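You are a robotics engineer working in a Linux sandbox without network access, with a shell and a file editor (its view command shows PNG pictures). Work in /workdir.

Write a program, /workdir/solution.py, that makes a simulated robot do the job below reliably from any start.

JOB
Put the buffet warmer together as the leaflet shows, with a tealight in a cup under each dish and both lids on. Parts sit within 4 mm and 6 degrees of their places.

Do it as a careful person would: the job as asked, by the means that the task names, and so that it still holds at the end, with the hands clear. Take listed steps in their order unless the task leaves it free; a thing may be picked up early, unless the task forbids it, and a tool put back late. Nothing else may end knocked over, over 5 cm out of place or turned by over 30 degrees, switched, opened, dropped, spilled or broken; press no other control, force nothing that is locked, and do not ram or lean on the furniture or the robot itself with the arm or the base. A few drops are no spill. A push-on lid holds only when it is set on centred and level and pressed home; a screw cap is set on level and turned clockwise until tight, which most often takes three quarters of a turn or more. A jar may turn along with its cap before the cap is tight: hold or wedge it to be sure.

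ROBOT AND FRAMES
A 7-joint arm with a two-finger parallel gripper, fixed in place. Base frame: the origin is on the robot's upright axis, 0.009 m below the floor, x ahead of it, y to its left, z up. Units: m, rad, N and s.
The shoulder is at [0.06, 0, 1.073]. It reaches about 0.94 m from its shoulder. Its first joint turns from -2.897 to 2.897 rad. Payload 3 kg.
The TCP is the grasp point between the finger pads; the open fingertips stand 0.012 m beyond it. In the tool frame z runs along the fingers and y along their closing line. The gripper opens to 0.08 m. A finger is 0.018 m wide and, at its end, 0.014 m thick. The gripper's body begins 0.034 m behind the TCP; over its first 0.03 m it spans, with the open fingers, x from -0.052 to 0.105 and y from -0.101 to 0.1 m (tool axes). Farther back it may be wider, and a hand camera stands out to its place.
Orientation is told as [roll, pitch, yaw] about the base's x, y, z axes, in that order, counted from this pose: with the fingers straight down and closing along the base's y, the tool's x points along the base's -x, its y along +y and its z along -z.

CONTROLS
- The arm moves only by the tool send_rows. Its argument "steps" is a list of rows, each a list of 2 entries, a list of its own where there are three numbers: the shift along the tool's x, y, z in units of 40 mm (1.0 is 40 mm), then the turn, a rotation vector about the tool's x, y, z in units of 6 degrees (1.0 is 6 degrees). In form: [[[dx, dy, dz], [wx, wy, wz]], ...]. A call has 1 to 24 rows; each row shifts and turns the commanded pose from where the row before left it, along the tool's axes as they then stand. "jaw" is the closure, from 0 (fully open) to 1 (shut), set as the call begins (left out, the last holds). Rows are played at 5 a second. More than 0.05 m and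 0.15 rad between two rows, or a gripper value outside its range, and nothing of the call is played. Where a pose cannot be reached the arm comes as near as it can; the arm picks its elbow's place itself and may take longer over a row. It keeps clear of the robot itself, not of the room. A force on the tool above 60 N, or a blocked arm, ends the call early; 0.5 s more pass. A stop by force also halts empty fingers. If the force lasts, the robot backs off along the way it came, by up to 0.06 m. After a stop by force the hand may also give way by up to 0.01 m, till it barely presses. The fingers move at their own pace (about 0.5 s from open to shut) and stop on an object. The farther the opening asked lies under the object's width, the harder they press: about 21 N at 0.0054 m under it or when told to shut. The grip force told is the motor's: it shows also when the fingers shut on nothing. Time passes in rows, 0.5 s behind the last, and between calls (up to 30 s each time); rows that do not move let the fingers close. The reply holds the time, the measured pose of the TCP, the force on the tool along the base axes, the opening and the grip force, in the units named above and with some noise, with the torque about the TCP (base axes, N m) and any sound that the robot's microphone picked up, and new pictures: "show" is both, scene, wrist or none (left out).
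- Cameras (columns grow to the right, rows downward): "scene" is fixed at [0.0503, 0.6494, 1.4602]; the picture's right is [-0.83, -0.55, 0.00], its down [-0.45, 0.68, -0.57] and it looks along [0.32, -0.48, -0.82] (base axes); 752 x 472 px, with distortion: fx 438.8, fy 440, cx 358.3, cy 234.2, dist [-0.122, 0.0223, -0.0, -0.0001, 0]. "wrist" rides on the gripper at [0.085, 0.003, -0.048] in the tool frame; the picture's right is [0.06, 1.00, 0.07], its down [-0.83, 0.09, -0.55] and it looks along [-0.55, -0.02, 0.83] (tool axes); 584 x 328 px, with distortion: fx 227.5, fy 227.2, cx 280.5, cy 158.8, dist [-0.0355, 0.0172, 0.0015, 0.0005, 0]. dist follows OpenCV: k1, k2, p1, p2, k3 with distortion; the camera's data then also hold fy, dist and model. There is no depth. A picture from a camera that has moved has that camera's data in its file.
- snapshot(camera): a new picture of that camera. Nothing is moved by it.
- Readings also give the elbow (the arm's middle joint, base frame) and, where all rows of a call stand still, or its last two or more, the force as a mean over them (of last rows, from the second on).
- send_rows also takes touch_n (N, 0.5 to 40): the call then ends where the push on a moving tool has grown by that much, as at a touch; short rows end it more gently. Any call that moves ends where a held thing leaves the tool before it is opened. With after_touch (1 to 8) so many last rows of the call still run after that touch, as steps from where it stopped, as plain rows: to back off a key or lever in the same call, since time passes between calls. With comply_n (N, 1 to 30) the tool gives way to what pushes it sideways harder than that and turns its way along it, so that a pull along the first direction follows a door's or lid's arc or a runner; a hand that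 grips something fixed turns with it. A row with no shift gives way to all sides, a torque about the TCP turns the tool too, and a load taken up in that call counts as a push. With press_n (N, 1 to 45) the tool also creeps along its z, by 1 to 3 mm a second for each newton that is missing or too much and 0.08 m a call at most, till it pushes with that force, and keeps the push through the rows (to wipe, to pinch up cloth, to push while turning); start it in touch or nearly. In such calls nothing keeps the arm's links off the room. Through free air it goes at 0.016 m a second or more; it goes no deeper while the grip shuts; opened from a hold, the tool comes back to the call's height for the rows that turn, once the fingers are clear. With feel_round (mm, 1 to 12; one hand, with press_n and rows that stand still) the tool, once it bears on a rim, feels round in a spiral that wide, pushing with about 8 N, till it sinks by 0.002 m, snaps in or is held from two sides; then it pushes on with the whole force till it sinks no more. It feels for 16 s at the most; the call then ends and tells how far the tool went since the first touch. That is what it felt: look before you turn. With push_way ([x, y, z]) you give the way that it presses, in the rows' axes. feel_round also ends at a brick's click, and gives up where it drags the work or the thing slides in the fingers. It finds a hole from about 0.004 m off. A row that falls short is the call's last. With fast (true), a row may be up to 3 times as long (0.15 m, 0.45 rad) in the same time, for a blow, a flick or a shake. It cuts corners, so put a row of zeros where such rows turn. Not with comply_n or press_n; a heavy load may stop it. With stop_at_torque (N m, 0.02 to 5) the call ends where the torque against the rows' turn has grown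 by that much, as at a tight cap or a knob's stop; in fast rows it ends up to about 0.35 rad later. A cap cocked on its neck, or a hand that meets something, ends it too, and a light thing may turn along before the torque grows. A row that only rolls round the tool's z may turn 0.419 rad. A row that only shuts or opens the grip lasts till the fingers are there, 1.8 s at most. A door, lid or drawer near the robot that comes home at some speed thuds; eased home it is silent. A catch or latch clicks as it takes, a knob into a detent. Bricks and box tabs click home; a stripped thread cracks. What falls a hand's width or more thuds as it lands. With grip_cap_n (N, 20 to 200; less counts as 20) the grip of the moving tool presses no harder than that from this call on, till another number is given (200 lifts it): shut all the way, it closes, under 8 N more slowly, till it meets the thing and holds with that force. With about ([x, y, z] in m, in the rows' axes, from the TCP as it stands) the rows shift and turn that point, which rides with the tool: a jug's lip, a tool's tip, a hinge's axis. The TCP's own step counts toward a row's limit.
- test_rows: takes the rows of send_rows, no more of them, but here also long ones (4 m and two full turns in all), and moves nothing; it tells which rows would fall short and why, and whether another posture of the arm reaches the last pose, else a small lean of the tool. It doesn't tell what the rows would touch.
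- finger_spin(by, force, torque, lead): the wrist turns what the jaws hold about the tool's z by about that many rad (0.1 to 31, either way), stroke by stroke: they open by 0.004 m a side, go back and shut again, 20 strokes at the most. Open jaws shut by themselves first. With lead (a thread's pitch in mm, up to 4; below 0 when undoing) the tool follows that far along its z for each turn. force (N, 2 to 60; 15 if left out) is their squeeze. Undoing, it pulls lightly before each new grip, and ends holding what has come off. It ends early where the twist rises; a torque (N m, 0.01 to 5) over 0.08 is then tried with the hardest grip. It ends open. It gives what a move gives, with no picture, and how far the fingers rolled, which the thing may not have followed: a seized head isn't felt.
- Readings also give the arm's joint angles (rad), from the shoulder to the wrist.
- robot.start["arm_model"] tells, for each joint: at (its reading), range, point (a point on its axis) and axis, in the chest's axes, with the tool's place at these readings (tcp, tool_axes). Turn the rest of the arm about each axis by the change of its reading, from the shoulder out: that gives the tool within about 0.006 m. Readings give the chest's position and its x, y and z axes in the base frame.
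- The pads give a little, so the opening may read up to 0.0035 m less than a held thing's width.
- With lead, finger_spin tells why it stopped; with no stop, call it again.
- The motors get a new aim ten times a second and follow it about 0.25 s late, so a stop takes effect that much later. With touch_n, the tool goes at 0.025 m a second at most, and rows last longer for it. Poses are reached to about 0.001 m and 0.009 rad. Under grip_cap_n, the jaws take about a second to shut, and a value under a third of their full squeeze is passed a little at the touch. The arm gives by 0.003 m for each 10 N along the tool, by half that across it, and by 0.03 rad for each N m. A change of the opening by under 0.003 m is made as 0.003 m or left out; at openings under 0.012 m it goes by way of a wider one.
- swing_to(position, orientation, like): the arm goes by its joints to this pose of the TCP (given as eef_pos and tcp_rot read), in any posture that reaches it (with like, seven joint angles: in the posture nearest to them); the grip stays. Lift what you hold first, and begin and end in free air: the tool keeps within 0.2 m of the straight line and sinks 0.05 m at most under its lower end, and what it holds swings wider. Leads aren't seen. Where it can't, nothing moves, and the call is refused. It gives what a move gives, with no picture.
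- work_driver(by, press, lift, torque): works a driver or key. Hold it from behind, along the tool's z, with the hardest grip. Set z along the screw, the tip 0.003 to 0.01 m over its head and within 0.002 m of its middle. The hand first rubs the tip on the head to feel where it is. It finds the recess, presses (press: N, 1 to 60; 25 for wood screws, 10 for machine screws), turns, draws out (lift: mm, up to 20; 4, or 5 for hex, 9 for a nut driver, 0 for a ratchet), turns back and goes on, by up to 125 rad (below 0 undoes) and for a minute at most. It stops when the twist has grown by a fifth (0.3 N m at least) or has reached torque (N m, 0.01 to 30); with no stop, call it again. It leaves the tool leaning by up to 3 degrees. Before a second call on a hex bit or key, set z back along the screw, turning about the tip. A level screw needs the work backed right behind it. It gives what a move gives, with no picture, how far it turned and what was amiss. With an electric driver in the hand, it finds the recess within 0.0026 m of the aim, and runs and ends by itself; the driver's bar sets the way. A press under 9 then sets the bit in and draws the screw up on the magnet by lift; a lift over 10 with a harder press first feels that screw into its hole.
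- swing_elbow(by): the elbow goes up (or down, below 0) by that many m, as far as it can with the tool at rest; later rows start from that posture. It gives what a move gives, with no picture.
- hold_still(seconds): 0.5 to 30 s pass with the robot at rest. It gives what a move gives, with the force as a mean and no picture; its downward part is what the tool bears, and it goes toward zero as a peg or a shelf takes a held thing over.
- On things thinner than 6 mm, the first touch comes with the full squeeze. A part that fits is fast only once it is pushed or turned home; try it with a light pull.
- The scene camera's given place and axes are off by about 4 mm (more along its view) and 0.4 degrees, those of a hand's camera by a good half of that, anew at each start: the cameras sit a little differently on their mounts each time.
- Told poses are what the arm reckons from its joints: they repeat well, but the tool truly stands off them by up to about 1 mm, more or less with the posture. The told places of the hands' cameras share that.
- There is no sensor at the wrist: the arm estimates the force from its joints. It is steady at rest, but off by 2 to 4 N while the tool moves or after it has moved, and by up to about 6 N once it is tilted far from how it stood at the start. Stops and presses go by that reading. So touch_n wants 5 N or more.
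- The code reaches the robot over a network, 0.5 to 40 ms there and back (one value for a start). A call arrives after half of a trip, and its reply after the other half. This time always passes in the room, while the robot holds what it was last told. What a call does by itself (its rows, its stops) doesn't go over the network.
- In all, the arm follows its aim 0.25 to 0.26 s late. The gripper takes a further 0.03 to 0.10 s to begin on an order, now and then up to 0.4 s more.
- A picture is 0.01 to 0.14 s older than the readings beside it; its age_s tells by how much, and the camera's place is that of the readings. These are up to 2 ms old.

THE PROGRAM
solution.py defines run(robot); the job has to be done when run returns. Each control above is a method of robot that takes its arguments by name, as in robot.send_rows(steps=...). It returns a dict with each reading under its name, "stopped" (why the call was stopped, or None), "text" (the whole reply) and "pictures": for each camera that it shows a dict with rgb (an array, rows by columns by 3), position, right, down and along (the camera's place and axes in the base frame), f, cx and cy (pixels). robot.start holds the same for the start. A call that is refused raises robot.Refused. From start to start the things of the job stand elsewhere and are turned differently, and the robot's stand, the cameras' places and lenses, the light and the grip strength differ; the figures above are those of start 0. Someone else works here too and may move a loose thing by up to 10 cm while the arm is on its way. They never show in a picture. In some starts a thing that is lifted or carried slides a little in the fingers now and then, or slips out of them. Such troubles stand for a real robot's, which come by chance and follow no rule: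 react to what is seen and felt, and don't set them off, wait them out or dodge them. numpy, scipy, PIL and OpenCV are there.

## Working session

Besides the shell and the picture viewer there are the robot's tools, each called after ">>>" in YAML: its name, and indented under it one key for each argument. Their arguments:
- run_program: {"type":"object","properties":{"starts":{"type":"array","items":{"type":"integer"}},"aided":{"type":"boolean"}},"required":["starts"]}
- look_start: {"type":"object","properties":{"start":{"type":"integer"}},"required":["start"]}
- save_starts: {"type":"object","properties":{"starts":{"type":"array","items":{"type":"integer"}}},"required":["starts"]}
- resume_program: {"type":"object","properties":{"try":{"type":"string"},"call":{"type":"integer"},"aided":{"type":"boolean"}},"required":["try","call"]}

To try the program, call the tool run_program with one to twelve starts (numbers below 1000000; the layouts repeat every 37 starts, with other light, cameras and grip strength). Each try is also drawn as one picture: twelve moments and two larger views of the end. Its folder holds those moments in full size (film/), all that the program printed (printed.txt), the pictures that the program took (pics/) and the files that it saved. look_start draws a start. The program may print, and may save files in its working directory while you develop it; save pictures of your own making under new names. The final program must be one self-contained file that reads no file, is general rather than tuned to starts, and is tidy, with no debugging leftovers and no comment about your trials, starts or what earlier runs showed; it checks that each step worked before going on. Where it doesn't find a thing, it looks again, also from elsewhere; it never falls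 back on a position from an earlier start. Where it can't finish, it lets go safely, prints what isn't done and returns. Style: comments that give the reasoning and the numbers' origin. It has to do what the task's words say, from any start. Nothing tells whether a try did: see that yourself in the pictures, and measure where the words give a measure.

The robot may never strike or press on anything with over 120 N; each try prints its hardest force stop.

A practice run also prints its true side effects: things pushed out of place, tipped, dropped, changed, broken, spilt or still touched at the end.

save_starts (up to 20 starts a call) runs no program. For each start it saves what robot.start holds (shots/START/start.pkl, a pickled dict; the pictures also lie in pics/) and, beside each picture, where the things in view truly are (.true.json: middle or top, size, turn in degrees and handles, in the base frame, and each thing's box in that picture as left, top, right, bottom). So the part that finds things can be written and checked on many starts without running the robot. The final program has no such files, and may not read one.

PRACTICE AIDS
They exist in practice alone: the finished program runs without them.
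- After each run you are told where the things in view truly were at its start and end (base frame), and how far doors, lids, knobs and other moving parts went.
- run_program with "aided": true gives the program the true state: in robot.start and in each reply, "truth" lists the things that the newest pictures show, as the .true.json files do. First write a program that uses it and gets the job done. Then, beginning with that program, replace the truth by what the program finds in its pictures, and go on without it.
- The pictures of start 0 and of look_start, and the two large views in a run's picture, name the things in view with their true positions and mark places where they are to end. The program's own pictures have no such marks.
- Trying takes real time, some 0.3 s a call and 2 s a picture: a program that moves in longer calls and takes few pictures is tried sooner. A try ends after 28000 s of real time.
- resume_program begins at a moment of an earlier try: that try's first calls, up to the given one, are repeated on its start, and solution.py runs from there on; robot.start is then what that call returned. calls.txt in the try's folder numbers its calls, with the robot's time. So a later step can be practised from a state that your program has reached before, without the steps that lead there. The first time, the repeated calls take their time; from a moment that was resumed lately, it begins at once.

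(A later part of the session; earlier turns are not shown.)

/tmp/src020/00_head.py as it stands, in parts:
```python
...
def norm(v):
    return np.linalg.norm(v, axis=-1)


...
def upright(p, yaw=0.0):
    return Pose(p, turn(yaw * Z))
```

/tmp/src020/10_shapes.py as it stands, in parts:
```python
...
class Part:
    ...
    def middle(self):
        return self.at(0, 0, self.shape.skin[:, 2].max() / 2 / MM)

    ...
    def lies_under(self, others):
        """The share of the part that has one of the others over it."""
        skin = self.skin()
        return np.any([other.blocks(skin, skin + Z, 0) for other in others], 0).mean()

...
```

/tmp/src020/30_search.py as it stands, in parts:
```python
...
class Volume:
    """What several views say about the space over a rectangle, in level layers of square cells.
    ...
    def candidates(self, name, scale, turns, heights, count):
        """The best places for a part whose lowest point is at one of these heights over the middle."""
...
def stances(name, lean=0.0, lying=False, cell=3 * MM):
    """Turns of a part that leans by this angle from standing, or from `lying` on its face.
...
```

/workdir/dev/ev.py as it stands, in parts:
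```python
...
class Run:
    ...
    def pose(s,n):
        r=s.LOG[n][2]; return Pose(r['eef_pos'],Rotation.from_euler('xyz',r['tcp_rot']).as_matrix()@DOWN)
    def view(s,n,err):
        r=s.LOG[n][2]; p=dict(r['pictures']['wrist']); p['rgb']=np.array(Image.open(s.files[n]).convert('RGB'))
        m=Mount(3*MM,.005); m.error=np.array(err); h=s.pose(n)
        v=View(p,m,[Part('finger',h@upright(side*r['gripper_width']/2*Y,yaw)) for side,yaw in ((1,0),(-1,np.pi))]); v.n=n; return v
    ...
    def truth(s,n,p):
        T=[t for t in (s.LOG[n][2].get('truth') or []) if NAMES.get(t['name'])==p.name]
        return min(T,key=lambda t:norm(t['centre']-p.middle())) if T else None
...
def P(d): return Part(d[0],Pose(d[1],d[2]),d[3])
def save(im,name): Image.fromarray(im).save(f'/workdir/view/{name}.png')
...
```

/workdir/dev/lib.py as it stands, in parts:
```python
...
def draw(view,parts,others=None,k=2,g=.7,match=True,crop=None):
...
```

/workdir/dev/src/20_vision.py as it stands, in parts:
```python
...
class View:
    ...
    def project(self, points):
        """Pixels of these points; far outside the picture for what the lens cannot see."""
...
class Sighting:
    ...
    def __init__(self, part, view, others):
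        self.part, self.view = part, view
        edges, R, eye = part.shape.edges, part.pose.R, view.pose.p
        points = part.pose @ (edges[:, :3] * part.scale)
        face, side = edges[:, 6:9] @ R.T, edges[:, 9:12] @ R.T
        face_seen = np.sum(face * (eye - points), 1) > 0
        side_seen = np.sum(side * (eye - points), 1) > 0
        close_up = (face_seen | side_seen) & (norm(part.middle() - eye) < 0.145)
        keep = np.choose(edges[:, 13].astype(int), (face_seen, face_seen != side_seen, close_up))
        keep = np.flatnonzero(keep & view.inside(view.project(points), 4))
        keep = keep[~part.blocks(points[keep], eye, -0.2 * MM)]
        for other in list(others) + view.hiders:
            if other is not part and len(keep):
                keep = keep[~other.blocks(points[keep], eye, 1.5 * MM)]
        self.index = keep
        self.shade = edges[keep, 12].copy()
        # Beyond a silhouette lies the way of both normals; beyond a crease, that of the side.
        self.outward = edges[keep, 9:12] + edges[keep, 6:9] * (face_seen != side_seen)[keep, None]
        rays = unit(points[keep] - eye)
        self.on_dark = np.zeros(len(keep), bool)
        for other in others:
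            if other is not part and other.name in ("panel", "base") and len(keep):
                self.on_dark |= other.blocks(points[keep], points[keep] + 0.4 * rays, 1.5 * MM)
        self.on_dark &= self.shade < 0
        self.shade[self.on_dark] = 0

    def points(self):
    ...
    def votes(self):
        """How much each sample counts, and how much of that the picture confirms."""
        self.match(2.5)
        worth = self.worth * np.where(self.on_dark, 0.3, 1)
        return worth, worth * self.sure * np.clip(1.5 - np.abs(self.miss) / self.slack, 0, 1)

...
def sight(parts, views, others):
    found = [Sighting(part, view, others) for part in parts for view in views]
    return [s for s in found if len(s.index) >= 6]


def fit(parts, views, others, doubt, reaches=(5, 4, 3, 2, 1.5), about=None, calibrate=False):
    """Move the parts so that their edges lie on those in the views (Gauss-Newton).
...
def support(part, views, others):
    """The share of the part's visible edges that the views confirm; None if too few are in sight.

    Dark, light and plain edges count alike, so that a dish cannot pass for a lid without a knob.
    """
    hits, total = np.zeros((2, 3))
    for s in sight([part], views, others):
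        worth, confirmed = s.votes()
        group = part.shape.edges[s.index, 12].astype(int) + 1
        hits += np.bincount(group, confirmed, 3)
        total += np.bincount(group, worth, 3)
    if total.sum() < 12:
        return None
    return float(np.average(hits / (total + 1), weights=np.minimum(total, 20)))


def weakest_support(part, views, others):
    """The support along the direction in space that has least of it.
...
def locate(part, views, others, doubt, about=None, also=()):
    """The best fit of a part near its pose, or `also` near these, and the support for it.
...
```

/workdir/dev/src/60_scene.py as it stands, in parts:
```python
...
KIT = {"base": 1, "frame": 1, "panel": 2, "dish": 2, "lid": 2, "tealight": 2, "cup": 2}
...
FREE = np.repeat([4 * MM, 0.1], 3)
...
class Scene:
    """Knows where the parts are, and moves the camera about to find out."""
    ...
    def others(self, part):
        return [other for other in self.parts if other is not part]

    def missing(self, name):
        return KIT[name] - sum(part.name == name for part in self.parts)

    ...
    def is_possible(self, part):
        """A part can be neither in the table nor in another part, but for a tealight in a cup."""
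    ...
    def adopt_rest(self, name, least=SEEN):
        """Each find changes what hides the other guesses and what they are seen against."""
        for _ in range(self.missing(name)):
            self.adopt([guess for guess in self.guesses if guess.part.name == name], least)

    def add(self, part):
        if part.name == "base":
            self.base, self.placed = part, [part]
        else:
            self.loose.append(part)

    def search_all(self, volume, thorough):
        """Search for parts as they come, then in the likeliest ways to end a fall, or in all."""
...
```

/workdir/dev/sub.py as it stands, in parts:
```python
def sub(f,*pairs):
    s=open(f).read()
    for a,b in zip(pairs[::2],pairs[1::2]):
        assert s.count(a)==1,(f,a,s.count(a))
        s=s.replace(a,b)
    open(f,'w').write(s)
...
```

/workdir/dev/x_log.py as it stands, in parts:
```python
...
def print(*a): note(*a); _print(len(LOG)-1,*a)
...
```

```bash
cd /workdir/dev; cat ev.py; cat mkresume.py; cat x_resume.py; cat h_all.py h_light.py; cat x_fresh.py
```

```text
from lib import *
from PIL import Image
class Run:
    def __init__(s,run):
        s.dir=f'/workdir/runs/{run}'; s.LOG,s.EV=pickle.load(open(s.dir+'/log.pkl','rb'))
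        s.files=dict(zip([n for n,l in enumerate(s.LOG) if 'wrist' in l[2]['pictures']],sorted(glob.glob(s.dir+'/pics/*_wrist.png'),key=lambda f:int(os.path.basename(f).split('_')[0]))))
    def pose(s,n):
        r=s.LOG[n][2]; return Pose(r['eef_pos'],Rotation.from_euler('xyz',r['tcp_rot']).as_matrix()@DOWN)
    def view(s,n,err):
        r=s.LOG[n][2]; p=dict(r['pictures']['wrist']); p['rgb']=np.array(Image.open(s.files[n]).convert('RGB'))
        m=Mount(3*MM,.005); m.error=np.array(err); h=s.pose(n)
        v=View(p,m,[Part('finger',h@upright(side*r['gripper_width']/2*Y,yaw)) for side,yaw in ((1,0),(-1,np.pi))]); v.n=n; return v
    def event(s,kind,n,name=None):
        return [e for e in s.EV if e[0]==kind and e[1][-1]==n and (name is None or e[2][0]==name)][0]
    def truth(s,n,p):
        T=[t for t in (s.LOG[n][2].get('truth') or []) if NAMES.get(t['name'])==p.name]
        return min(T,key=lambda t:norm(t['centre']-p.middle())) if T else None
if os.path.exists('/workdir/view/ev.png'): os.remove('/workdir/view/ev.png')
def P(d): return Part(d[0],Pose(d[1],d[2]),d[3])
def save(im,name): Image.fromarray(im).save(f'/workdir/view/{name}.png')
if __name__=='__main__':
    ims=[]
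    for a in sys.argv[1:]:
        run,kind,n,*nm=a.split(':'); R=Run(run); e=R.event(kind,int(n),*nm); p=P(e[3]); O=[P(d) for d in e[4]]
        for m in e[1]: ims.append(draw(R.view(m,e[5]),[p],O,k=1.5))
    if len(ims)%2: ims.append(ims[0]*0)
    save(np.vstack([np.hstack(ims[i:i+2]) for i in range(0,len(ims),2)]),'ev')
# usage: mkresume.py RUN CALL [extra python appended in the hook]  -> x_resume.py ; state is that of the last event at or before CALL
from ev import *
import base64,zlib,types
def state(run,call,first=None):
    R=Run(first or run); e=R.EV[0]; ns=sorted(R.files)[1:12]; V=[R.view(n,e[5]) for n in ns]
    Sc=Scene(types.SimpleNamespace(shoulder=np.array([.06,0,1.07]))); Sc.add(P(e[2])); Sc.loose=[P(d) for d in e[4]]; Sc.scale=Sc.base.scale; Sc.table=Sc.base.pose.p[2]
    Sc.find_fixtures(Sc.whole_table(V)); parts=[e[2]]+e[4]; spot=None
    for v in Run(run).EV:
        if v[0] in('track','hand') and v[1][-1]<=call: parts=[v[3]]+v[4]; spot=None
        if v[0]=='stock' and v[1]-1<=call: parts=v[3]+v[4]; spot=v[2][0]
    start={k:v for k,v in R.LOG[0][2].items() if k not in('truth','text')}
    return dict(start=start,parts=parts,fixtures=[(p.name,p.pose.p,p.pose.R,p.scale) for p in Sc.fixtures],error=e[5],table=Sc.table,spot=spot)
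RESTORE='''
def restore(robot,ST):
    now=robot.start; robot.start=ST['start']; b=Builder(robot); b.arm.take(now); s=b.scene
    mk=lambda d:Part(d[0],Pose(d[1],d[2]),d[3])
    for d in sorted(ST['parts'],key=lambda d:d[0]!='base'): s.add(mk(d))
    s.fixtures=[mk(d) for d in ST['fixtures']]; s.mount.error=ST['error']; s.table=ST['table']; s.scale=s.base.scale
    for name in STEPS:
        for p in list(s.loose):
            if p.name==name: b.accept(p)
    b.spot=s.base.middle() if ST['spot'] is None else ST['spot']
    return b
'''
exec(RESTORE)
if __name__=='__main__':
    ST=state(sys.argv[1],int(sys.argv[2]),*sys.argv[3:])
    open('x_resume.py','w').write('\nimport base64,zlib\nST=pickle.loads(zlib.decompress(base64.b64decode(%r)))\n'%base64.b64encode(zlib.compress(pickle.dumps(ST)))+RESTORE+'''
def run(robot):
    spy=Spy(robot); b=restore(spy,ST); s=b.scene
    EV.append(('survey',[0],dump(s.base),dump(s.base),[dump(q) for q in s.loose],s.mount.error))
    try: hook(b); judge(spy)
    except Exception: _print(traceback.format_exc()[-700:])
    pickle.dump((LOG,EV),open('log.pkl','wb')); open('notes.txt','w').write('\\n'.join(TXT)+'\\n')
def upto(b,last,most=5):
    global MOST_SETBACKS; MOST_SETBACKS=most
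    old=b.lacking; names=list(STEPS)[:list(STEPS).index(last)+1]
    b.lacking=lambda:{k:v for k,v in old().items() if k in names or sys._getframe(1).f_code.co_name=="is_crooked"}
    b.build(); b.withdraw()
''')

import base64,zlib
ST=pickle.loads(zlib.decompress(base64.b64decode(b'eJyVWHsglGkXJ8alckmyul+2sArZjVqpU8QrilJKF2bHeKcZjZkx8wqVdiupNEm8XWw30n4lstUWstajC4ol18+lFhGjyKQtbe1uvncu2rS5fM8fM88z55zn/M457/M7zzvfqR+RjlaRj3DSTEwTEQwhQcqmmiKCLxDg/qS7mMbk8pmbSUxFOcSaOM6iC/gi0oc0wyC/1fqPhBhLDOq2XX2XF+iDgVTP9GerjrW4WJNgCuhCPiFX7DX/9wQX6zD5PILBJOgsvpCJD6o+MkTIERF0gi8MCh5cW2eTkEOFIqSHcPwJNonBta2PsDTDbeIRm4QMkUDp85/wRgbwOTxiCoO3iYsrY3y5482DaaUtGLoXWvn37+nOGEQo9sAWqSdVD18gOIcBO47IDtjxFoO29RNStaxNKasTPzSven0fF9Nwrh8/RLHV5Q2542yb2jGI5R076NEwH4Nuv/S08DWBuFiXycZFxBQqsxyCw+fJ9ZFMeYKjBfZdb2DQZR4/O0fnGS4ertBnhCpgyrd/3qtlrrR7nwf5br2/vtfrI/53Fnv1cFysJeAwiWAh5UvxqDBxHi6far0HLDbiBQcKwizpTL4QtwwM5hIchlDICCPFI+lCnKqxiBAGMwkyjhTT5JqkWJPnr1CJI91U9pCOqn7kXtKTNHNTdVPbQ7KniWn+RJgAl5kMY80j9+9TSNXEqvaku7u7aw815B9uKgTpt9/ReJSt/S+eR2vB3r3s8MZ3DWCYhj3aavgaSEospgk5m9gEyZ7Kni7zxjb50JclZf1MJ2d2vHklIpzJbg16J/QmQm6t7s8P4Q1gvEbX4uop6TMQlOwrr2+sgOUROh4/knlI4ZrB5fM2DWC9TY70Dkq5X7WmwyoFXVv36kZdlFRhrcoisUVbFM+AeBgzVLbK7V2FUStuN0s2qCTJVlsiFSt1f+qcfMInTeHT7MZBjedGLrmobvx2xpdeCUB9zDZP/kr57Yj6hE8L5PvjXFKsIWT4cxjUhMbYhNNF1IG64a3vt7z8RbCYJj+YHz0V/Yf8nQsKnzgvAxwvceqDoupADpr1fIi1ylo6ctjMvVtAOs8JE76RgqxyxkfOoSHVyt/nobNaaDsoMhADOkGpBx6wG2FotZLeu+1widMI8kKPSEKrjk6NDg5ql7tmu2CLeLe/kg1lpYJq46nxvbJSuLZyJa8UT1nFwSpl4Tihvck2CvGSVLNpBhFIsXZF/2elzlHs5ZRYFBws1mYIA+kKPVm5hjEIJdWFT+2xdHlCUd3uld6ZphSfRdwoYrvkpFNUd44/hnF4DAasBzo1VtW+FNV5RS7xBLaM6upWji3RpKhOSPEm3ktHuRqtBrtjHGqxRcqJgoX+/AH/Nj1+DwbKCd6/LmSVdOrZ/9SCLdJy2/VtYsL9AXRRE8/xYtjPaZTuuwUTbqpIFLo6lrEe08LVsEUqp2Iz3mn9SHEZTSCj+PekmZa5sn3PpMxPNI+hiH+InnrU8xd7DKWl2G7VizmGQUX55BePo6MU4svbI64/zAeK8O2+KAj7z3UMKuvL95UI5ivEt+91Fv05hvq1ymjvzGEjXamIK2fZn+7IHZI4/7nGwcysAqr59nYoP1q2ahLPigpSnRHKed8YBqB2eeo6k+NGNNZXYFDusYVecyn1o76R+ja1tm2hA4buuhhRLm9QTd7nV2bX4ilK69zdBlQ7w6Dsp1Iq3N8w9A1FCF3JfylQ3j368/GCpl0YtFiNO5Oz5R6GJJYubecnSpTWculiyrryiLF5vPVH+e3tgO8n6J+mpCHicvwV7W+/YuBiNerWQfaTnSx5CUbgYm2Cz+fSP2ydvbtiyK7Xj9KhAqXdx60TPhQPhJI6bTQBdbGSuzKTzXnUqfs0u8zs2+bYVp9scgl2b9alv2gC65GvrvsZ18KRnRYRtzIkcvb6xL5uapFD3NnF36s4NFlTgopmOczo/qoVIk6vHi0pjkeCqjK/63NbkWCzTcQFNQm6ZRgr1Dc7Ac6V0g1XZn0J4vucjOass7B9zgLriLdSBZLJVH2YDC5DSLXvofh31BobbjLuLOoEMpLSIiheUvdjiPB+cnWVysRKQXa+yfpGqGjrcTkVVQ/sWv/9E4QDZyKb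ijPNYnTAGmhFM4lbl5xUJOi5+ec689zocOf5yQhXFQnYPt3t4EXJL7wtZdaZroTDEb+uz6h1gM80S0fU2TCAlfWNxp89yjjvypCqMYMFAwB9oLn/Pnn4ETC/SBedef0ANLxb9aZnDw50IzPOadJLKawvMklKPJgCL7JPBSTfXI/8FrQavI5OQeULzzM6fpfCQd9DWROubkee6z97vCBqNSzRLaxJUAuHjQV52fd6gd5k3/l3jtk1/aMOI5tOTp5bD9ltc96sjWyEGIvhJ5amD456dsDeaGJLKczvXrFMq70TxT5kPe36+zDUaP6BeXV0Ahq+d5gFJbdNrGEbZAWgMTUNljX4GpTGVpn2+8JY2BFQPvbKuw/Tq0XgDO4ANwI52umrrfm29bDtmPH+1kONcPJm8RzDmsHRliRVnZ8kKkU1qYLF1zs60YmVD21v8oLA/WzgjVHtnZB2NGdiCiVP9Oo28TUjUV1JWlJuPAnam59ONxrpgcZ37U1c8yFadnf/ICe9Cwp4GvMIiFen1Rt0HoJzfObnU2oHB7lsGituYUgJ8M7zZxwwlIL4TGUFeY2FWl99nzFmtBRtuEDUPheVgFe+fWxDBImeNe2kay2OQ/qPksDp0A4w/j6z3rNPSmksISNwoMMVdtv09LybtbBuXuivsTr/hVHpVi/vBA8MlbJzMa2j7bHOa0W1ttp597e1oi+qztpVPx0HxRcXJVBruFg8frtMnlngNOpUyly07XrxdNZmG7h7YUFci50Z2tFoUtfT53DJrkfsAZCyfqOrdmvdh+RVbr7+0W2Quy2yefXVwZF2dsUsnrDvCXp8vDyL49qMDu5U7Xbmb0R0J0zi6NoMcNnXTJeST4puH+3DCgVXk7+qwhgEghTDjK0+PDgUkZlY/SHSgMmqKir945y//PWyGMdS8EgjEq2eNMIBm57W10PA6eRatKn9QjNkmLLnxMETpKqrv3TV281oF8fkdgI8gbLfZmfL5Fr0pRgn2BO+MRLYLihdBdHN9cV5OZvRTOP5ghd96YpqnAMk1H74zuzJVVWQU3S5JDzjMbQ/qfBiXhkcqIHqGa6+6C66FHHrgBlHikYXmmm+7FgLFaGFdaYcKXSaee+fSskfppbTjGatRe6zYhxLVmwAs2N//G2gtwqm/3XyYh9eDbAbMKFj/QXnfrK5A/s6LzhfzXkMh3LdOplDSOjyurATCao5KOnlRlOfAinaZf9q9bqJW0FdRXvurgIpVN9eYihSyUEFjq6V1sc5sJT7tLzDjYkOja/VB/42KPNs/7yoT0IHbOvUATY2VymKJ45KwGyKmdMR9QpY1px4UGTfNujBn7F1ogG78zr6s1Ravlg3D9zOdt+pD5KCje/qY4dPS+HlrvCikjc3Ib3xUmGj1mUovJIa7e2dixLwOQ5GC6XQ1GMXxvDOR/12AOrdnsUJVbzbK24ofnyGsL+n4w4VSinhMzNrbAtc8+vxeDW1BFriUw1aOQNnnbJz0TtVZGI7pQVGdBsk6Gq3QWGI41hdQUvODmfvBh3tNqSXEhZhQ8l3T0q36cjxAL2oy2X39F3Aw/24XfW1JeiqhKbeM2AzE2tycQaLi/fXJmToE6U2NcOyHkP5qBEz8rubYOGP4W+69g2O/hpvdv4K7xawmGP6CKuWQJ5DcvADF09oOGQcubRagsS6vphM3qzeED8qcgnsKDTr+nrOl2i6+g3sSshq9GCir8s7JXo3VVneabhQyBd+AqqG4rVvdntZWVIIxwUtTpj4SnTFEVaYtNuGXWaC5Ji+xUrztVD8taPnduod+NvWYsapKHvlXw0Ew49L8bo8QYVtNckVIokiQWJ1kYBPkO7Blv8DwwFi0g==')))

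def restore(robot,ST):
    now=robot.start; robot.start=ST['start']; b=Builder(robot); b.arm.take(now); s=b.scene
    mk=lambda d:Part(d[0],Pose(d[1],d[2]),d[3])
    for d in sorted(ST['parts'],key=lambda d:d[0]!='base'): s.add(mk(d))
    s.fixtures=[mk(d) for d in ST['fixtures']]; s.mount.error=ST['error']; s.table=ST['table']; s.scale=s.base.scale
    for name in STEPS:
        for p in list(s.loose):
            if p.name==name: b.accept(p)
    b.spot=s.base.middle() if ST['spot'] is None else ST['spot']
    return b

def run(robot):
    spy=Spy(robot); b=restore(spy,ST); s=b.scene
    EV.append(('survey',[0],dump(s.base),dump(s.base),[dump(q) for q in s.loose],s.mount.error))
    try: hook(b); judge(spy)
    except Exception: _print(traceback.format_exc()[-700:])
    pickle.dump((LOG,EV),open('log.pkl','wb')); open('notes.txt','w').write('\n'.join(TXT)+'\n')
def upto(b,last,most=5):
    global MOST_SETBACKS; MOST_SETBACKS=most
    old=b.lacking; names=list(STEPS)[:list(STEPS).index(last)+1]
    b.lacking=lambda:{k:v for k,v in old().items() if k in names or sys._getframe(1).f_code.co_name=="is_crooked"}
    b.build(); b.withdraw()
def hook(b): upto(b,'lid')
def hook(b): KIT['panel']=0; upto(b,'tealight')

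def run(robot):
    spy=Spy(robot); spy.start={**spy.start,**spy.send_rows(steps=[STILL],show='both')}; b=Builder(spy)
    try: hook(b); judge(spy)
    except Exception: _print(traceback.format_exc()[-700:])
    pickle.dump((LOG,EV),open('log.pkl','wb')); open('notes.txt','w').write('\n'.join(TXT)+'\n')
def upto(b,last,most=6):
    global MOST_SETBACKS; MOST_SETBACKS=most
    names=list(STEPS)[:list(STEPS).index(last)+1]
    b.lacking=lambda:{k:v for k,v in Builder.lacking(b).items() if k in names}
    b.build(); b.withdraw()
```

```bash
cd /workdir/runs/028_start74; cut -c1-170 notes.txt | awk '$1>=342' | grep -v STOCK | head -40; cd /workdir/dev; python3 ev.py 028_start74:track:231:tealight 028_start74:track:241:tealight
```

```text
350 track tealight 4 0.57 [0.1, -1.0, -0.0] err [0.6, -1.6, -5.7] tilt 6.0/90
373 track tealight 4 0.63 [-0.3, -0.1, -0.5] err [0.4, -0.4, -2.1] tilt 152.2/90
373 stock: missing [] [('tealight', 'err [0.4, -0.4, -2.1] tilt 152.2/90')] 54s
378 track tealight 2 0.65 [-0.7, -0.6, -1.8] err [0.5, 0.7, -3.2] tilt 145.3/90
378 track tealight 2 0.58 [0.4, 0.5, 0.2] err [0.7, 0.9, -3.1] tilt 35.8/90
378   seat tealight [0.2, 2.0, 4.0] tilt 35.8 yaw -59.1
378 PICK tealight cost 0.98 [0.0, 0.0, 21.9] lean [0. 0. 0.] q [0.41 1.07 0.   1.19 0.79 0.94 1.28] ('cup', 0)
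383 track tealight 1 0.47 [0.0, 0.0, 0.0] err [0.7, 0.9, -3.1] tilt 35.8/90
392 Setback: the fingers missed the tealight.
402 track tealight 4 0.56 [-0.2, -1.8, -0.9] err [0.3, 1.8, -3.5] tilt 31.3/90
425 stock: missing ['tealight'] [] 51s
425 Setback: no tealight is in sight.
459 stock: missing ['tealight'] [] 51s
459 Setback: no tealight is in sight.
493 stock: missing ['tealight'] [] 53s
493 Setback: no tealight is in sight.
526 stock: missing ['tealight'] [] 60s
526 Setback: no tealight is in sight.
560 stock: missing ['tealight'] [] 48s
560 Setback: no tealight is in sight.
594 stock: missing ['tealight'] [] 46s
594 Setback: no tealight is in sight.
627 stock: missing ['tealight'] [] 57s
627 Setback: no tealight is in sight.
661 stock: missing ['tealight'] [] 60s
661 Setback: no tealight is in sight.
694 stock: missing ['tealight'] [] 61s
694 Setback: no tealight is in sight.
728 stock: missing ['tealight'] [] 47s
728 Setback: no tealight is in sight.
762 stock: missing ['tealight'] [] 52s
762 Setback: no tealight is in sight.
795 stock: missing ['tealight'] [] 56s
795 Setback: no tealight is in sight.
795 Stopped, because there were too many setbacks. Not done: 1 x tealight, 2 x panel, 1 x frame, 2 x dish, 2 x lid.
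798 c 2,-0,z17 1,0,z17|t 1,1,z25 1,-1,z32t90|p 143,-26,z62 131,-1,z62|f 2,-176,z15|d -381,-40,z33 -219,-24,z33|l -316,-185,z24 -178,-161,z24
798 cpu 974.4864493890001
```

View /workdir/view/ev.png

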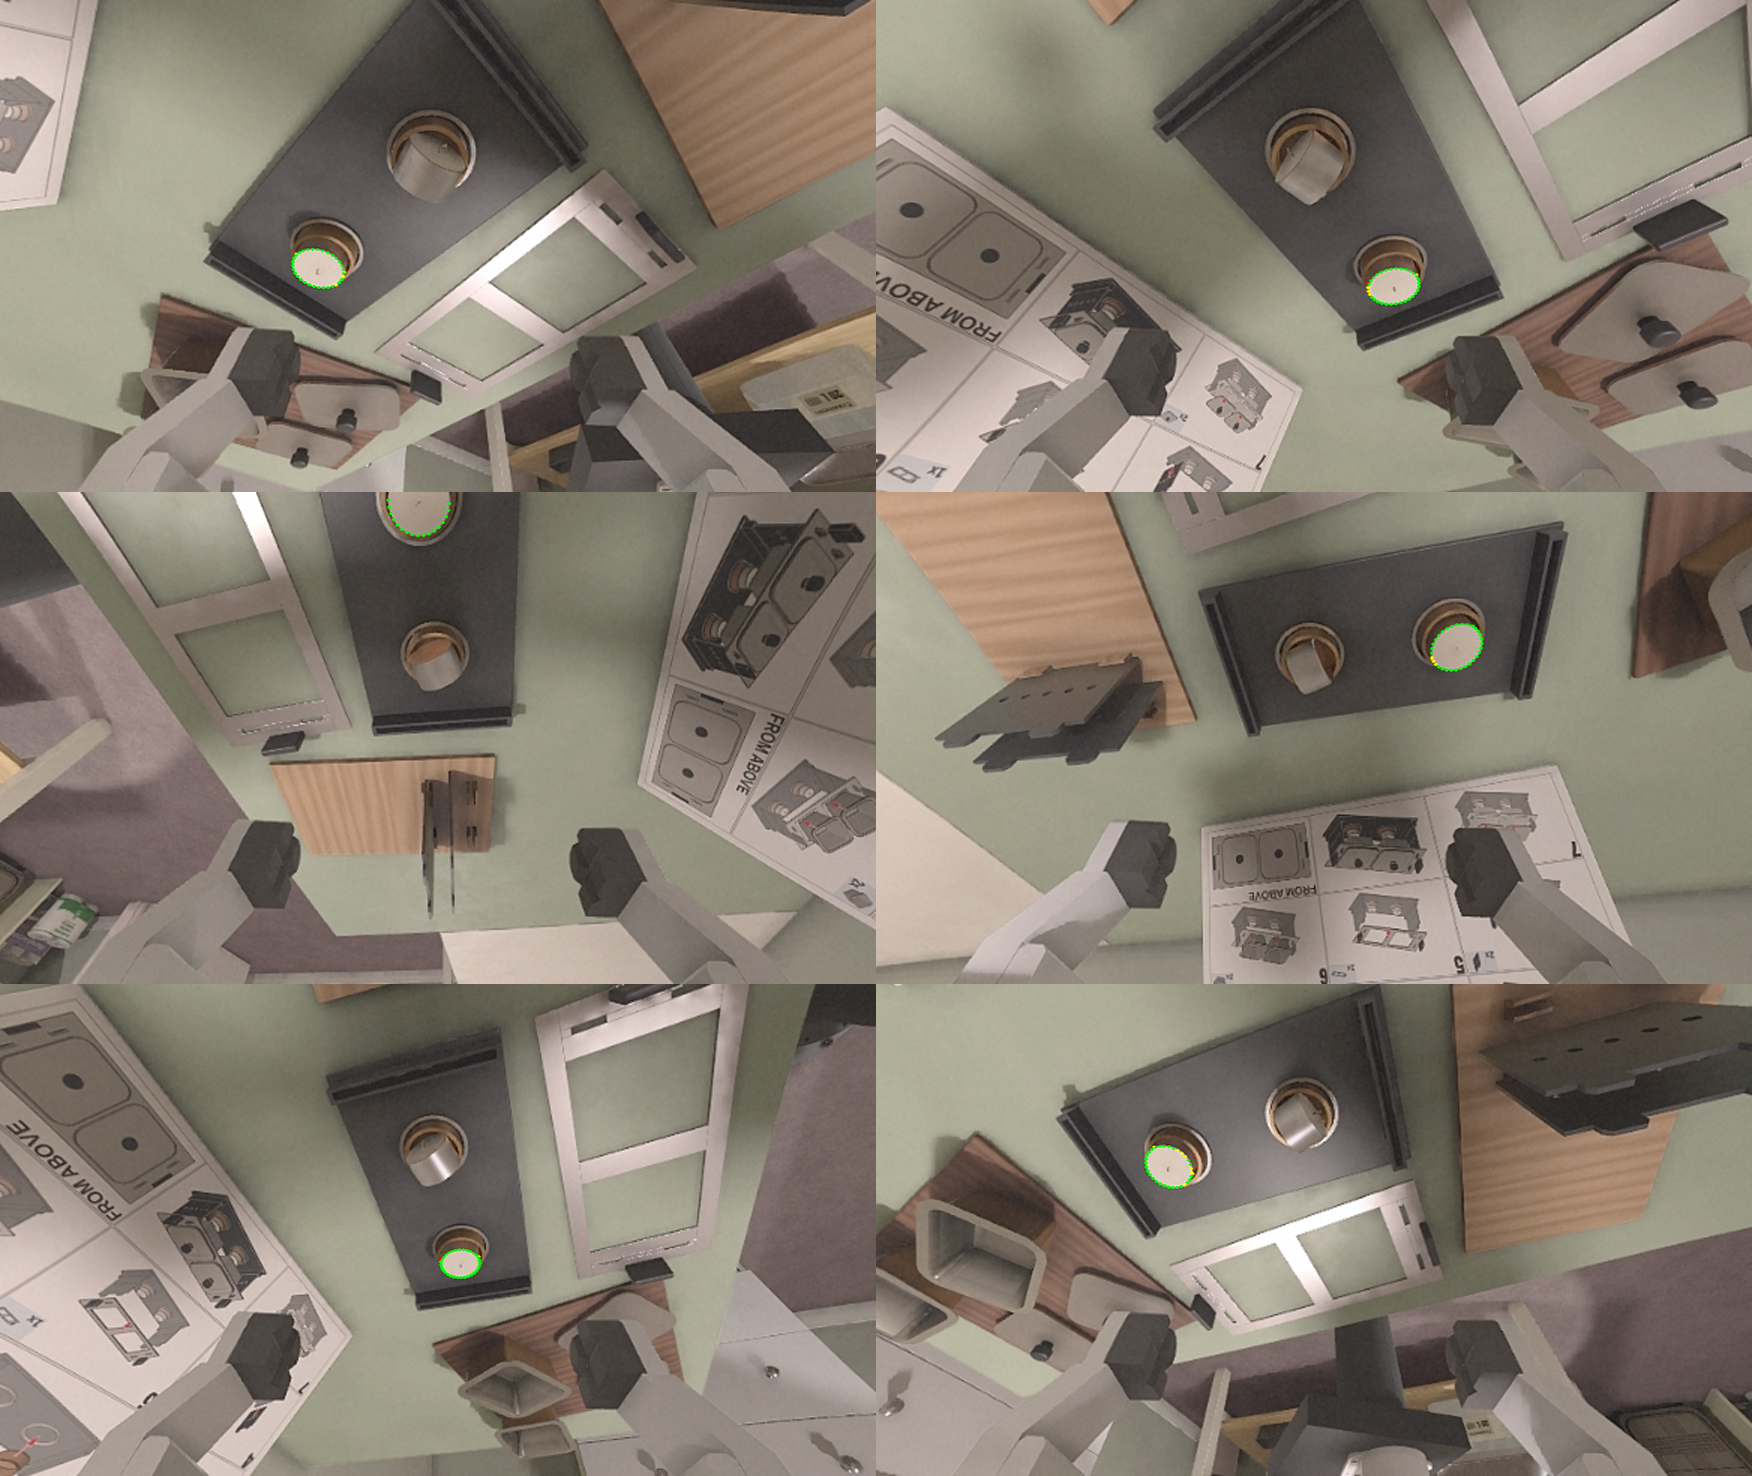

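```bash
cd /workdir/dev; cat > t26.py <<'EOF'
from ev import *
R=Run('028_start74')
es=[e for e in R.EV if e[0]=='track' and e[1][-1]==241 and e[2][0]=='tealight']
e=es[1]; p=P(e[3]); O=[P(d) for d in e[4]]
V=[R.view(m,e[5]) for m in e[1]]
print(np.degrees(p.pose.tilt),support(p,V,O),weakest_support(p,V,O),locate(p,V,O,FREE)[1])
ims=[]
for v in V:
    for s in sight([p],[v],O):
        w,c=s.votes(); g=p.shape.edges[s.index,12].astype(int)+1
        print(v.n,np.bincount(g,w,3).round(1),np.bincount(g,c,3).round(1))
    im=draw(v,[p],O,k=6); c=(v.project(p.middle()[None])[0]*6).astype(int)
    ims.append(im[c[1]-180:c[1]+180,c[0]-180:c[0]+180])
save(np.hstack(ims),'ev')
EOF
python3 t26.py; grep -n "def draw" -A16 lib.py
```

```text
92.44383597322901 0.513752519874081 0.5510004848125577 0.4988704766616247
235 [ 0.  37.7  0. ] [ 0. 22.  0.]
237 [ 0.  33.7  0. ] [ 0.  24.5  0. ]
239 [ 0.  23.1 13.1] [ 0.  20.7  5.2]
241 [ 0.  20.9 12.6] [ 0.  19.5  2.3]
8:def draw(view,parts,others=None,k=2,g=.7,match=True,crop=None):
9-    im=cv2.resize(gam(view.rgb,g),None,fx=k,fy=k,interpolation=cv2.INTER_CUBIC)
10-    P=[]
11-    for s in sight(parts,[view],parts if others is None else others):
12-        px=view.project(s.points()); s.match(2.5); P.append(px)
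13-        for p,m,u in zip(px,s.miss,s.sure):
14-            col=(0,255,0) if abs(m)<.4 and u>.3 else (255,255,0) if abs(m)<.9 and u>.3 else (255,0,0) if u>.3 else (0,100,255)
15-            cv2.circle(im,tuple(np.round(((p+.5)*k-.5)*16).astype(int)),14,col,-1,cv2.LINE_AA,4)
16-    if crop and P:
17-        c=(np.vstack(P).mean(0)*k).astype(int); x=np.clip(c[0]-crop[0]//2,0,im.shape[1]-crop[0]); y=np.clip(c[1]-crop[1]//2,0,im.shape[0]-crop[1]); im=im[y:y+crop[1],x:x+crop[0]]
18-    return im
19-NAMES={'warmer base':'base','top frame':'frame','side panel':'panel','burner cup':'cup','tealight':'tealight','small steel dish':'dish','small steel lid':'lid'}
20-def truth_parts(T):
21-    sc=[t['size'][0]/.28 for t in T if t['name']=='top frame'][0]
22-    return [Part(NAMES[t['name']],upright([*t['centre'][:2],t['foot_top_z'][0]],np.radians(t['yaw'])),sc) for t in T if t['name'] in NAMES]
23-def truth_of(s):
24-    T=json.load(open(f'{D}/../shots/{s}/pics/000_scene.true.json'))['things']
```

View /workdir/view/ev.png

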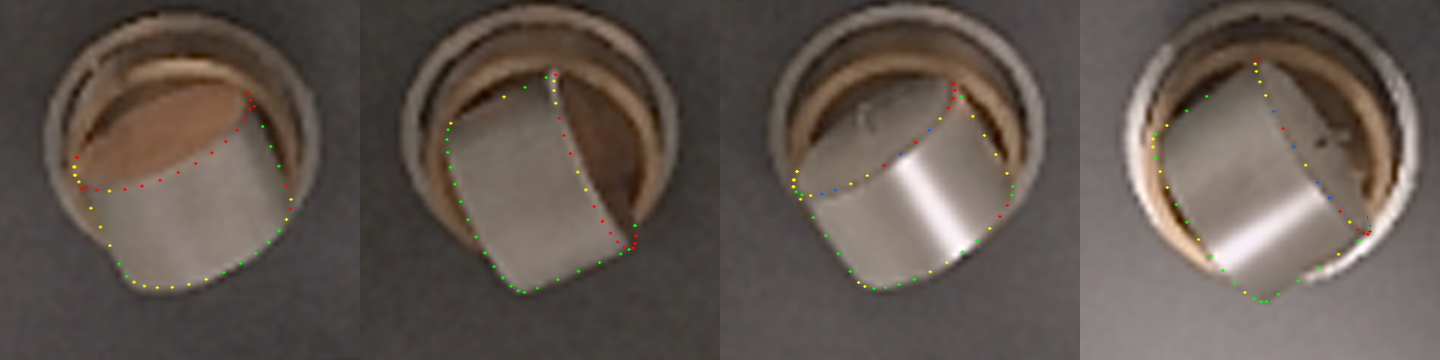

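```bash
cd /workdir/dev; rm -rf /tmp/src028; cp -r src /tmp/src028; cat sub.py; cat > /tmp/e.py <<'EOF'
from sub import *
sub('20_vision.py','''        self.shade = edges[keep, 12].copy()
''','''        # A light face stands out only while it is turned up to the room's lamps.
        self.tone = np.where((edges[keep, 12] > 0) & (face[keep, 2] < 0.5), 0, edges[keep, 12]).astype(int)
''','''        self.on_dark &= self.shade < 0
        self.shade[self.on_dark] = 0
''','''        self.on_dark &= self.tone < 0
        self.shade = np.where(self.on_dark, 0, self.tone)
''','''        group = part.shape.edges[s.index, 12].astype(int) + 1
        hits += np.bincount(group, confirmed, 3)
        total += np.bincount(group, worth, 3)
''','''        hits += np.bincount(s.tone + 1, confirmed, 3)
        total += np.bincount(s.tone + 1, worth, 3)
''')
EOF
python3 /tmp/e.py 2>&1 || PYTHONPATH=. python3 /tmp/e.py; cat build.sh; head -7 lib.py; cat t20.py | head -40
```

```text
def sub(f,*pairs):
    s=open(f).read()
    for a,b in zip(pairs[::2],pairs[1::2]):
        assert s.count(a)==1,(f,a,s.count(a))
        s=s.replace(a,b)
    open(f,'w').write(s)
def span(f,a,b,new):
    s=open(f).read(); i=s.index(a); j=s.index(b,i+1) if b else len(s)
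    open(f,'w').write(s[:i]+new+s[j:])
Traceback (most recent call last):
  File "/tmp/e.py", line 1, in <module>
    from sub import *
ModuleNotFoundError: No module named 'sub'
#!/bin/bash
# usage: build.sh [extra files]
cd /workdir/dev; cat src/*.py "$@" > ../solution.py; python3 -m py_compile ../solution.py && wc -l ../solution.py
import glob,types,sys,os
S=types.ModuleType('S'); sys.modules['S']=S
D=os.path.dirname(os.path.abspath(__file__))
for f in sorted(glob.glob(D+'/src/*.py')): exec(compile(open(f).read(),f,'exec'),S.__dict__)
from S import *
from vis import tile,gam,rect,tool
import pickle,json
from ev import *
D=[]
for run in sorted(glob.glob('../runs/01[24]_*')):
    R=Run(os.path.basename(run)); last=0
    for e in R.EV:
        if e[0]=='hand' and e[2][0]=='dish':
            n=e[1][0]
            if n-last>15: D.append((run[-7:],n,e,R.view(n,e[5]),R.pose(n),R.truth(n,P(e[2]))))
            last=n
def test(label):
    E=[]
    for run,n,e,v,h,t in D:
        p=P(e[2]); depth=p.top()-(h@tip_points(0))[:,2].min()
        p.pose,sh=locate(p,[v],[P(d) for d in e[4]],IN_HAND['dish'],h,np.arange(3*MM,depth,1.5*MM))
        E.append([*((p.middle()-t['centre'])*1000),np.degrees(p.pose.tilt)-t['tilt'],sh])
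    E=np.array(E); print(label,E.mean(0).round(2),E.std(0).round(2),np.sort(np.abs(E[:,2]))[-4:].round(1),np.sort(np.abs(E[:,3]))[-4:].round(1),flush=True)
def mk(th=0,inner=False,facets=6):
    shape=Shape('dish',np.pi); top=FLANGE[3]
    lo,hi=shape.prism(rounded(*FLANGE[:3],facets=facets),top-(th or 1),top); shape.loop(hi)
    if th: shape.loop(lo[::-1],face=-Z,kind=SILHOUETTE)
    foot,mouth=at_height(rounded(*BOWL_FOOT),0),at_height(rounded(*BOWL),top)
    shape.loop(mouth,hole=True); shape.solid(foot,mouth); shape.loop(foot[::-1],face=-Z,kind=SILHOUETTE); SHAPES['dish']=shape
if __name__=='__main__':
  for th in (0,1.5,2.0,2.6): mk(th); test(th)Traceback (most recent call last):
  File "/tmp/e.py", line 2, in <module>
    sub('20_vision.py','''        self.shade = edges[keep, 12].copy()
    ~~~^^^^^^^^^^^^^^^^^^^^^^^^^^^^^^^^^^^^^^^^^^^^^^^^^^^^^^^^^^^^^^
    ''','''        # A light face stands out only while it is turned up to the room's lamps.
    ^^^^^^^^^^^^^^^^^^^^^^^^^^^^^^^^^^^^^^^^^^^^^^^^^^^^^^^^^^^^^^^^^^^^^^^^^^^^^^^^^^^^^^^^
    ...<9 lines>...
            total += np.bincount(s.tone + 1, worth, 3)
            ^^^^^^^^^^^^^^^^^^^^^^^^^^^^^^^^^^^^^^^^^^
    ''')
    ^^^^
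  File "/workdir/dev/sub.py", line 2, in sub
    s=open(f).read()
      ~~~~^^^
FileNotFoundError: [Errno 2] No such file or directory: '20_vision.py'
```

```bash
cd /workdir/dev; cat > sub.py <<'EOF'
import os,glob
def _f(f): return f if os.path.exists(f) else glob.glob('/workdir/dev/src/'+f+'*')[0]
def sub(f,*pairs):
    f=_f(f); s=open(f).read()
    for a,b in zip(pairs[::2],pairs[1::2]):
        assert s.count(a)==1,(f,a,s.count(a))
        s=s.replace(a,b)
    open(f,'w').write(s)
def span(f,a,b,new):
    f=_f(f); s=open(f).read(); i=s.index(a); j=s.index(b,i+1) if b else len(s)
    open(f,'w').write(s[:i]+new+s[j:])
EOF
PYTHONPATH=. python3 /tmp/e.py
cat > t27.py <<'EOF'
# replay take_stock's local search on recorded views: t27.py RUN STOCKCALL NAME
from ev import *
import types,time
def stock(run,call,name):
    R=Run(run); e=[e for e in R.EV if e[0]=='stock' and e[1]-1==call][0]
    ns=[n for n in sorted(R.files) if n>call][:4]; V=[R.view(n,e[5]) for n in ns]
    Sc=Scene(types.SimpleNamespace(shoulder=np.array([.06,0,1.07])))
    ps=[P(d) for d in e[3]+e[4]]; Sc.add(ps[0]); Sc.scale=ps[0].scale; Sc.table=ps[0].pose.p[2]
    spot=np.r_[e[2][0][:2],Sc.table]
    Sc.loose=ps[1:]
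    if not Sc.missing(name): Sc.loose.remove(min([p for p in ps if p.name==name],key=lambda p:norm((p.middle()-spot)[:2])))
    return R,Sc,V,spot,ns
if __name__=='__main__':
    R,Sc,V,spot,ns=stock(sys.argv[1],int(sys.argv[2]),sys.argv[3]); t=time.time()
    Sc.search_all(Volume(V,upright(spot),(.22,.22)),thorough=True); print('missing',[n for n in KIT if Sc.missing(n)],time.time()-t)
    def line(p): 
        t=R.truth(ns[-1],p); return '%s err %s tilt %.0f/%d sup %.2f weak %.2f under %.2f'%(p.name,((p.middle()-t['centre'])*1e3).round(1),np.degrees(p.pose.tilt),t['tilt'],support(p,V,Sc.parts) or 0,weakest_support(p,V,Sc.parts),p.lies_under(Sc.others(p)))
    for g in sorted(Sc.guesses,key=lambda g:-g.score-(support(g.part,V,Sc.parts) or 0))[:6]: print('%.2f'%g.score,line(g.part))
    K=Sc.parts; Sc.adopt_rest(sys.argv[3]); print('ADOPT',[line(p) for p in Sc.parts if p not in K])
EOF
python3 t26.py | head -1; python3 t27.py 028_start74 233 tealight;  python3 t27.py 028_start74 300 tealight
```

```text
92.44383597322901 0.7346375473623692 0.5752845333793938 0.8618818408588746
missing ['tealight'] 27.682384967803955
0.49 tealight err [-0.2 -1.8 -2.1] tilt 151/90 sup 0.62 weak 0.50 under 0.29
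0.51 tealight err [-1.5 -1.6 -2.2] tilt 24/90 sup 0.58 weak 0.46 under 0.31
0.49 tealight err [ 0.5 -1.7 -4.9] tilt 6/90 sup 0.58 weak 0.49 under 0.43
0.50 tealight err [-0.  -1.6 -1.4] tilt 26/90 sup 0.56 weak 0.45 under 0.29
0.45 tealight err [ 1.7 -1.4 -4.8] tilt 15/90 sup 0.61 weak 0.50 under 0.43
0.48 tealight err [ 0.  -1.6 -1.9] tilt 25/90 sup 0.57 weak 0.47 under 0.31
ADOPT []
missing ['tealight'] 29.991654634475708
0.47 tealight err [ 0.8 -1.3 -3. ] tilt 19/90 sup 0.64 weak 0.47 under 0.39
0.50 tealight err [ 0.5 -0.8 -3.8] tilt 7/90 sup 0.61 weak 0.52 under 0.40
0.46 tealight err [ 0.4 -1.1 -4.4] tilt 7/90 sup 0.64 weak 0.54 under 0.41
0.46 tealight err [ 0.8 -1.3 -3.1] tilt 19/90 sup 0.64 weak 0.48 under 0.39
0.46 tealight err [ 0.6 -0.8 -3.1] tilt 20/90 sup 0.60 weak 0.53 under 0.39
0.31 tealight err [174.6 144.8   9.3] tilt 16/90 sup 0.55 weak 0.28 under 0.00
ADOPT []
```

```bash
cd /workdir/dev; cat > t28.py <<'EOF'
from t27 import *
for call in (233,300,266):
    R,Sc,V,spot,ns=stock('028_start74',call,'tealight'); vol=Volume(V,upright(spot),(.22,.22))
    for lean in np.pi*np.array((7,6,8))/14:
        for sc,p in vol.candidates('tealight',Sc.scale,stances('tealight',lean),np.arange(0,.04,.003),10):
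            t=R.truth(ns[-1],p)
            if norm(p.middle()-t['centre'])<.015 and t['tilt']==90:
                e0=((p.middle()-t['centre'])*1e3).round(1); fit([p],V,Sc.parts,FREE); s1=support(p,V,Sc.parts); ok=Sc.is_possible(p); p.pose,s2=locate(p,V,Sc.parts,FREE)
                print(call,round(np.degrees(lean)),'%.2f'%sc,e0,'%.2f'%s1,ok,'%.2f'%s2,((p.middle()-t['centre'])*1e3).round(1),np.degrees(p.pose.tilt).round(),'weak %.2f under %.2f'%(weakest_support(p,V,Sc.parts),p.lies_under(Sc.parts)))
EOF
python3 t28.py
```

```text
233 90 0.50 [ 2.2  0.  -1.1] 0.88 True 0.88 [ 0.8 -1.2 -0.5] 88.0 weak 0.70 under 0.38
233 77 0.45 [ 2.2 -3.   1. ] 0.87 True 0.86 [ 0.7 -1.1 -0.5] 88.0 weak 0.69 under 0.38
233 103 0.46 [ 2.2 -3.   0.9] 0.86 True 0.87 [ 0.8 -1.1 -0.5] 91.0 weak 0.69 under 0.38
300 90 0.52 [ 2.2  0.  -0.9] 0.85 True 0.85 [ 0.9 -1.2 -1. ] 88.0 weak 0.68 under 0.38
300 77 0.41 [-0.8  3.  -2. ] 0.85 True 0.85 [ 1.  -1.3 -1. ] 93.0 weak 0.69 under 0.39
300 103 0.44 [-0.8  0.   1. ] 0.84 True 0.85 [ 1.  -1.2 -1. ] 88.0 weak 0.68 under 0.38
266 90 0.52 [ 2.2  0.  -0.9] 0.88 True 0.88 [ 1.  -1.2 -0.8] 88.0 weak 0.70 under 0.38
266 77 0.44 [ 2.2 -3.   1.1] 0.87 True 0.87 [ 1.  -1.2 -0.8] 88.0 weak 0.69 under 0.38
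266 103 0.47 [ 2.2 -3.   1.1] 0.87 True 0.87 [ 1.1 -1.3 -0.7] 92.0 weak 0.68 under 0.38
```

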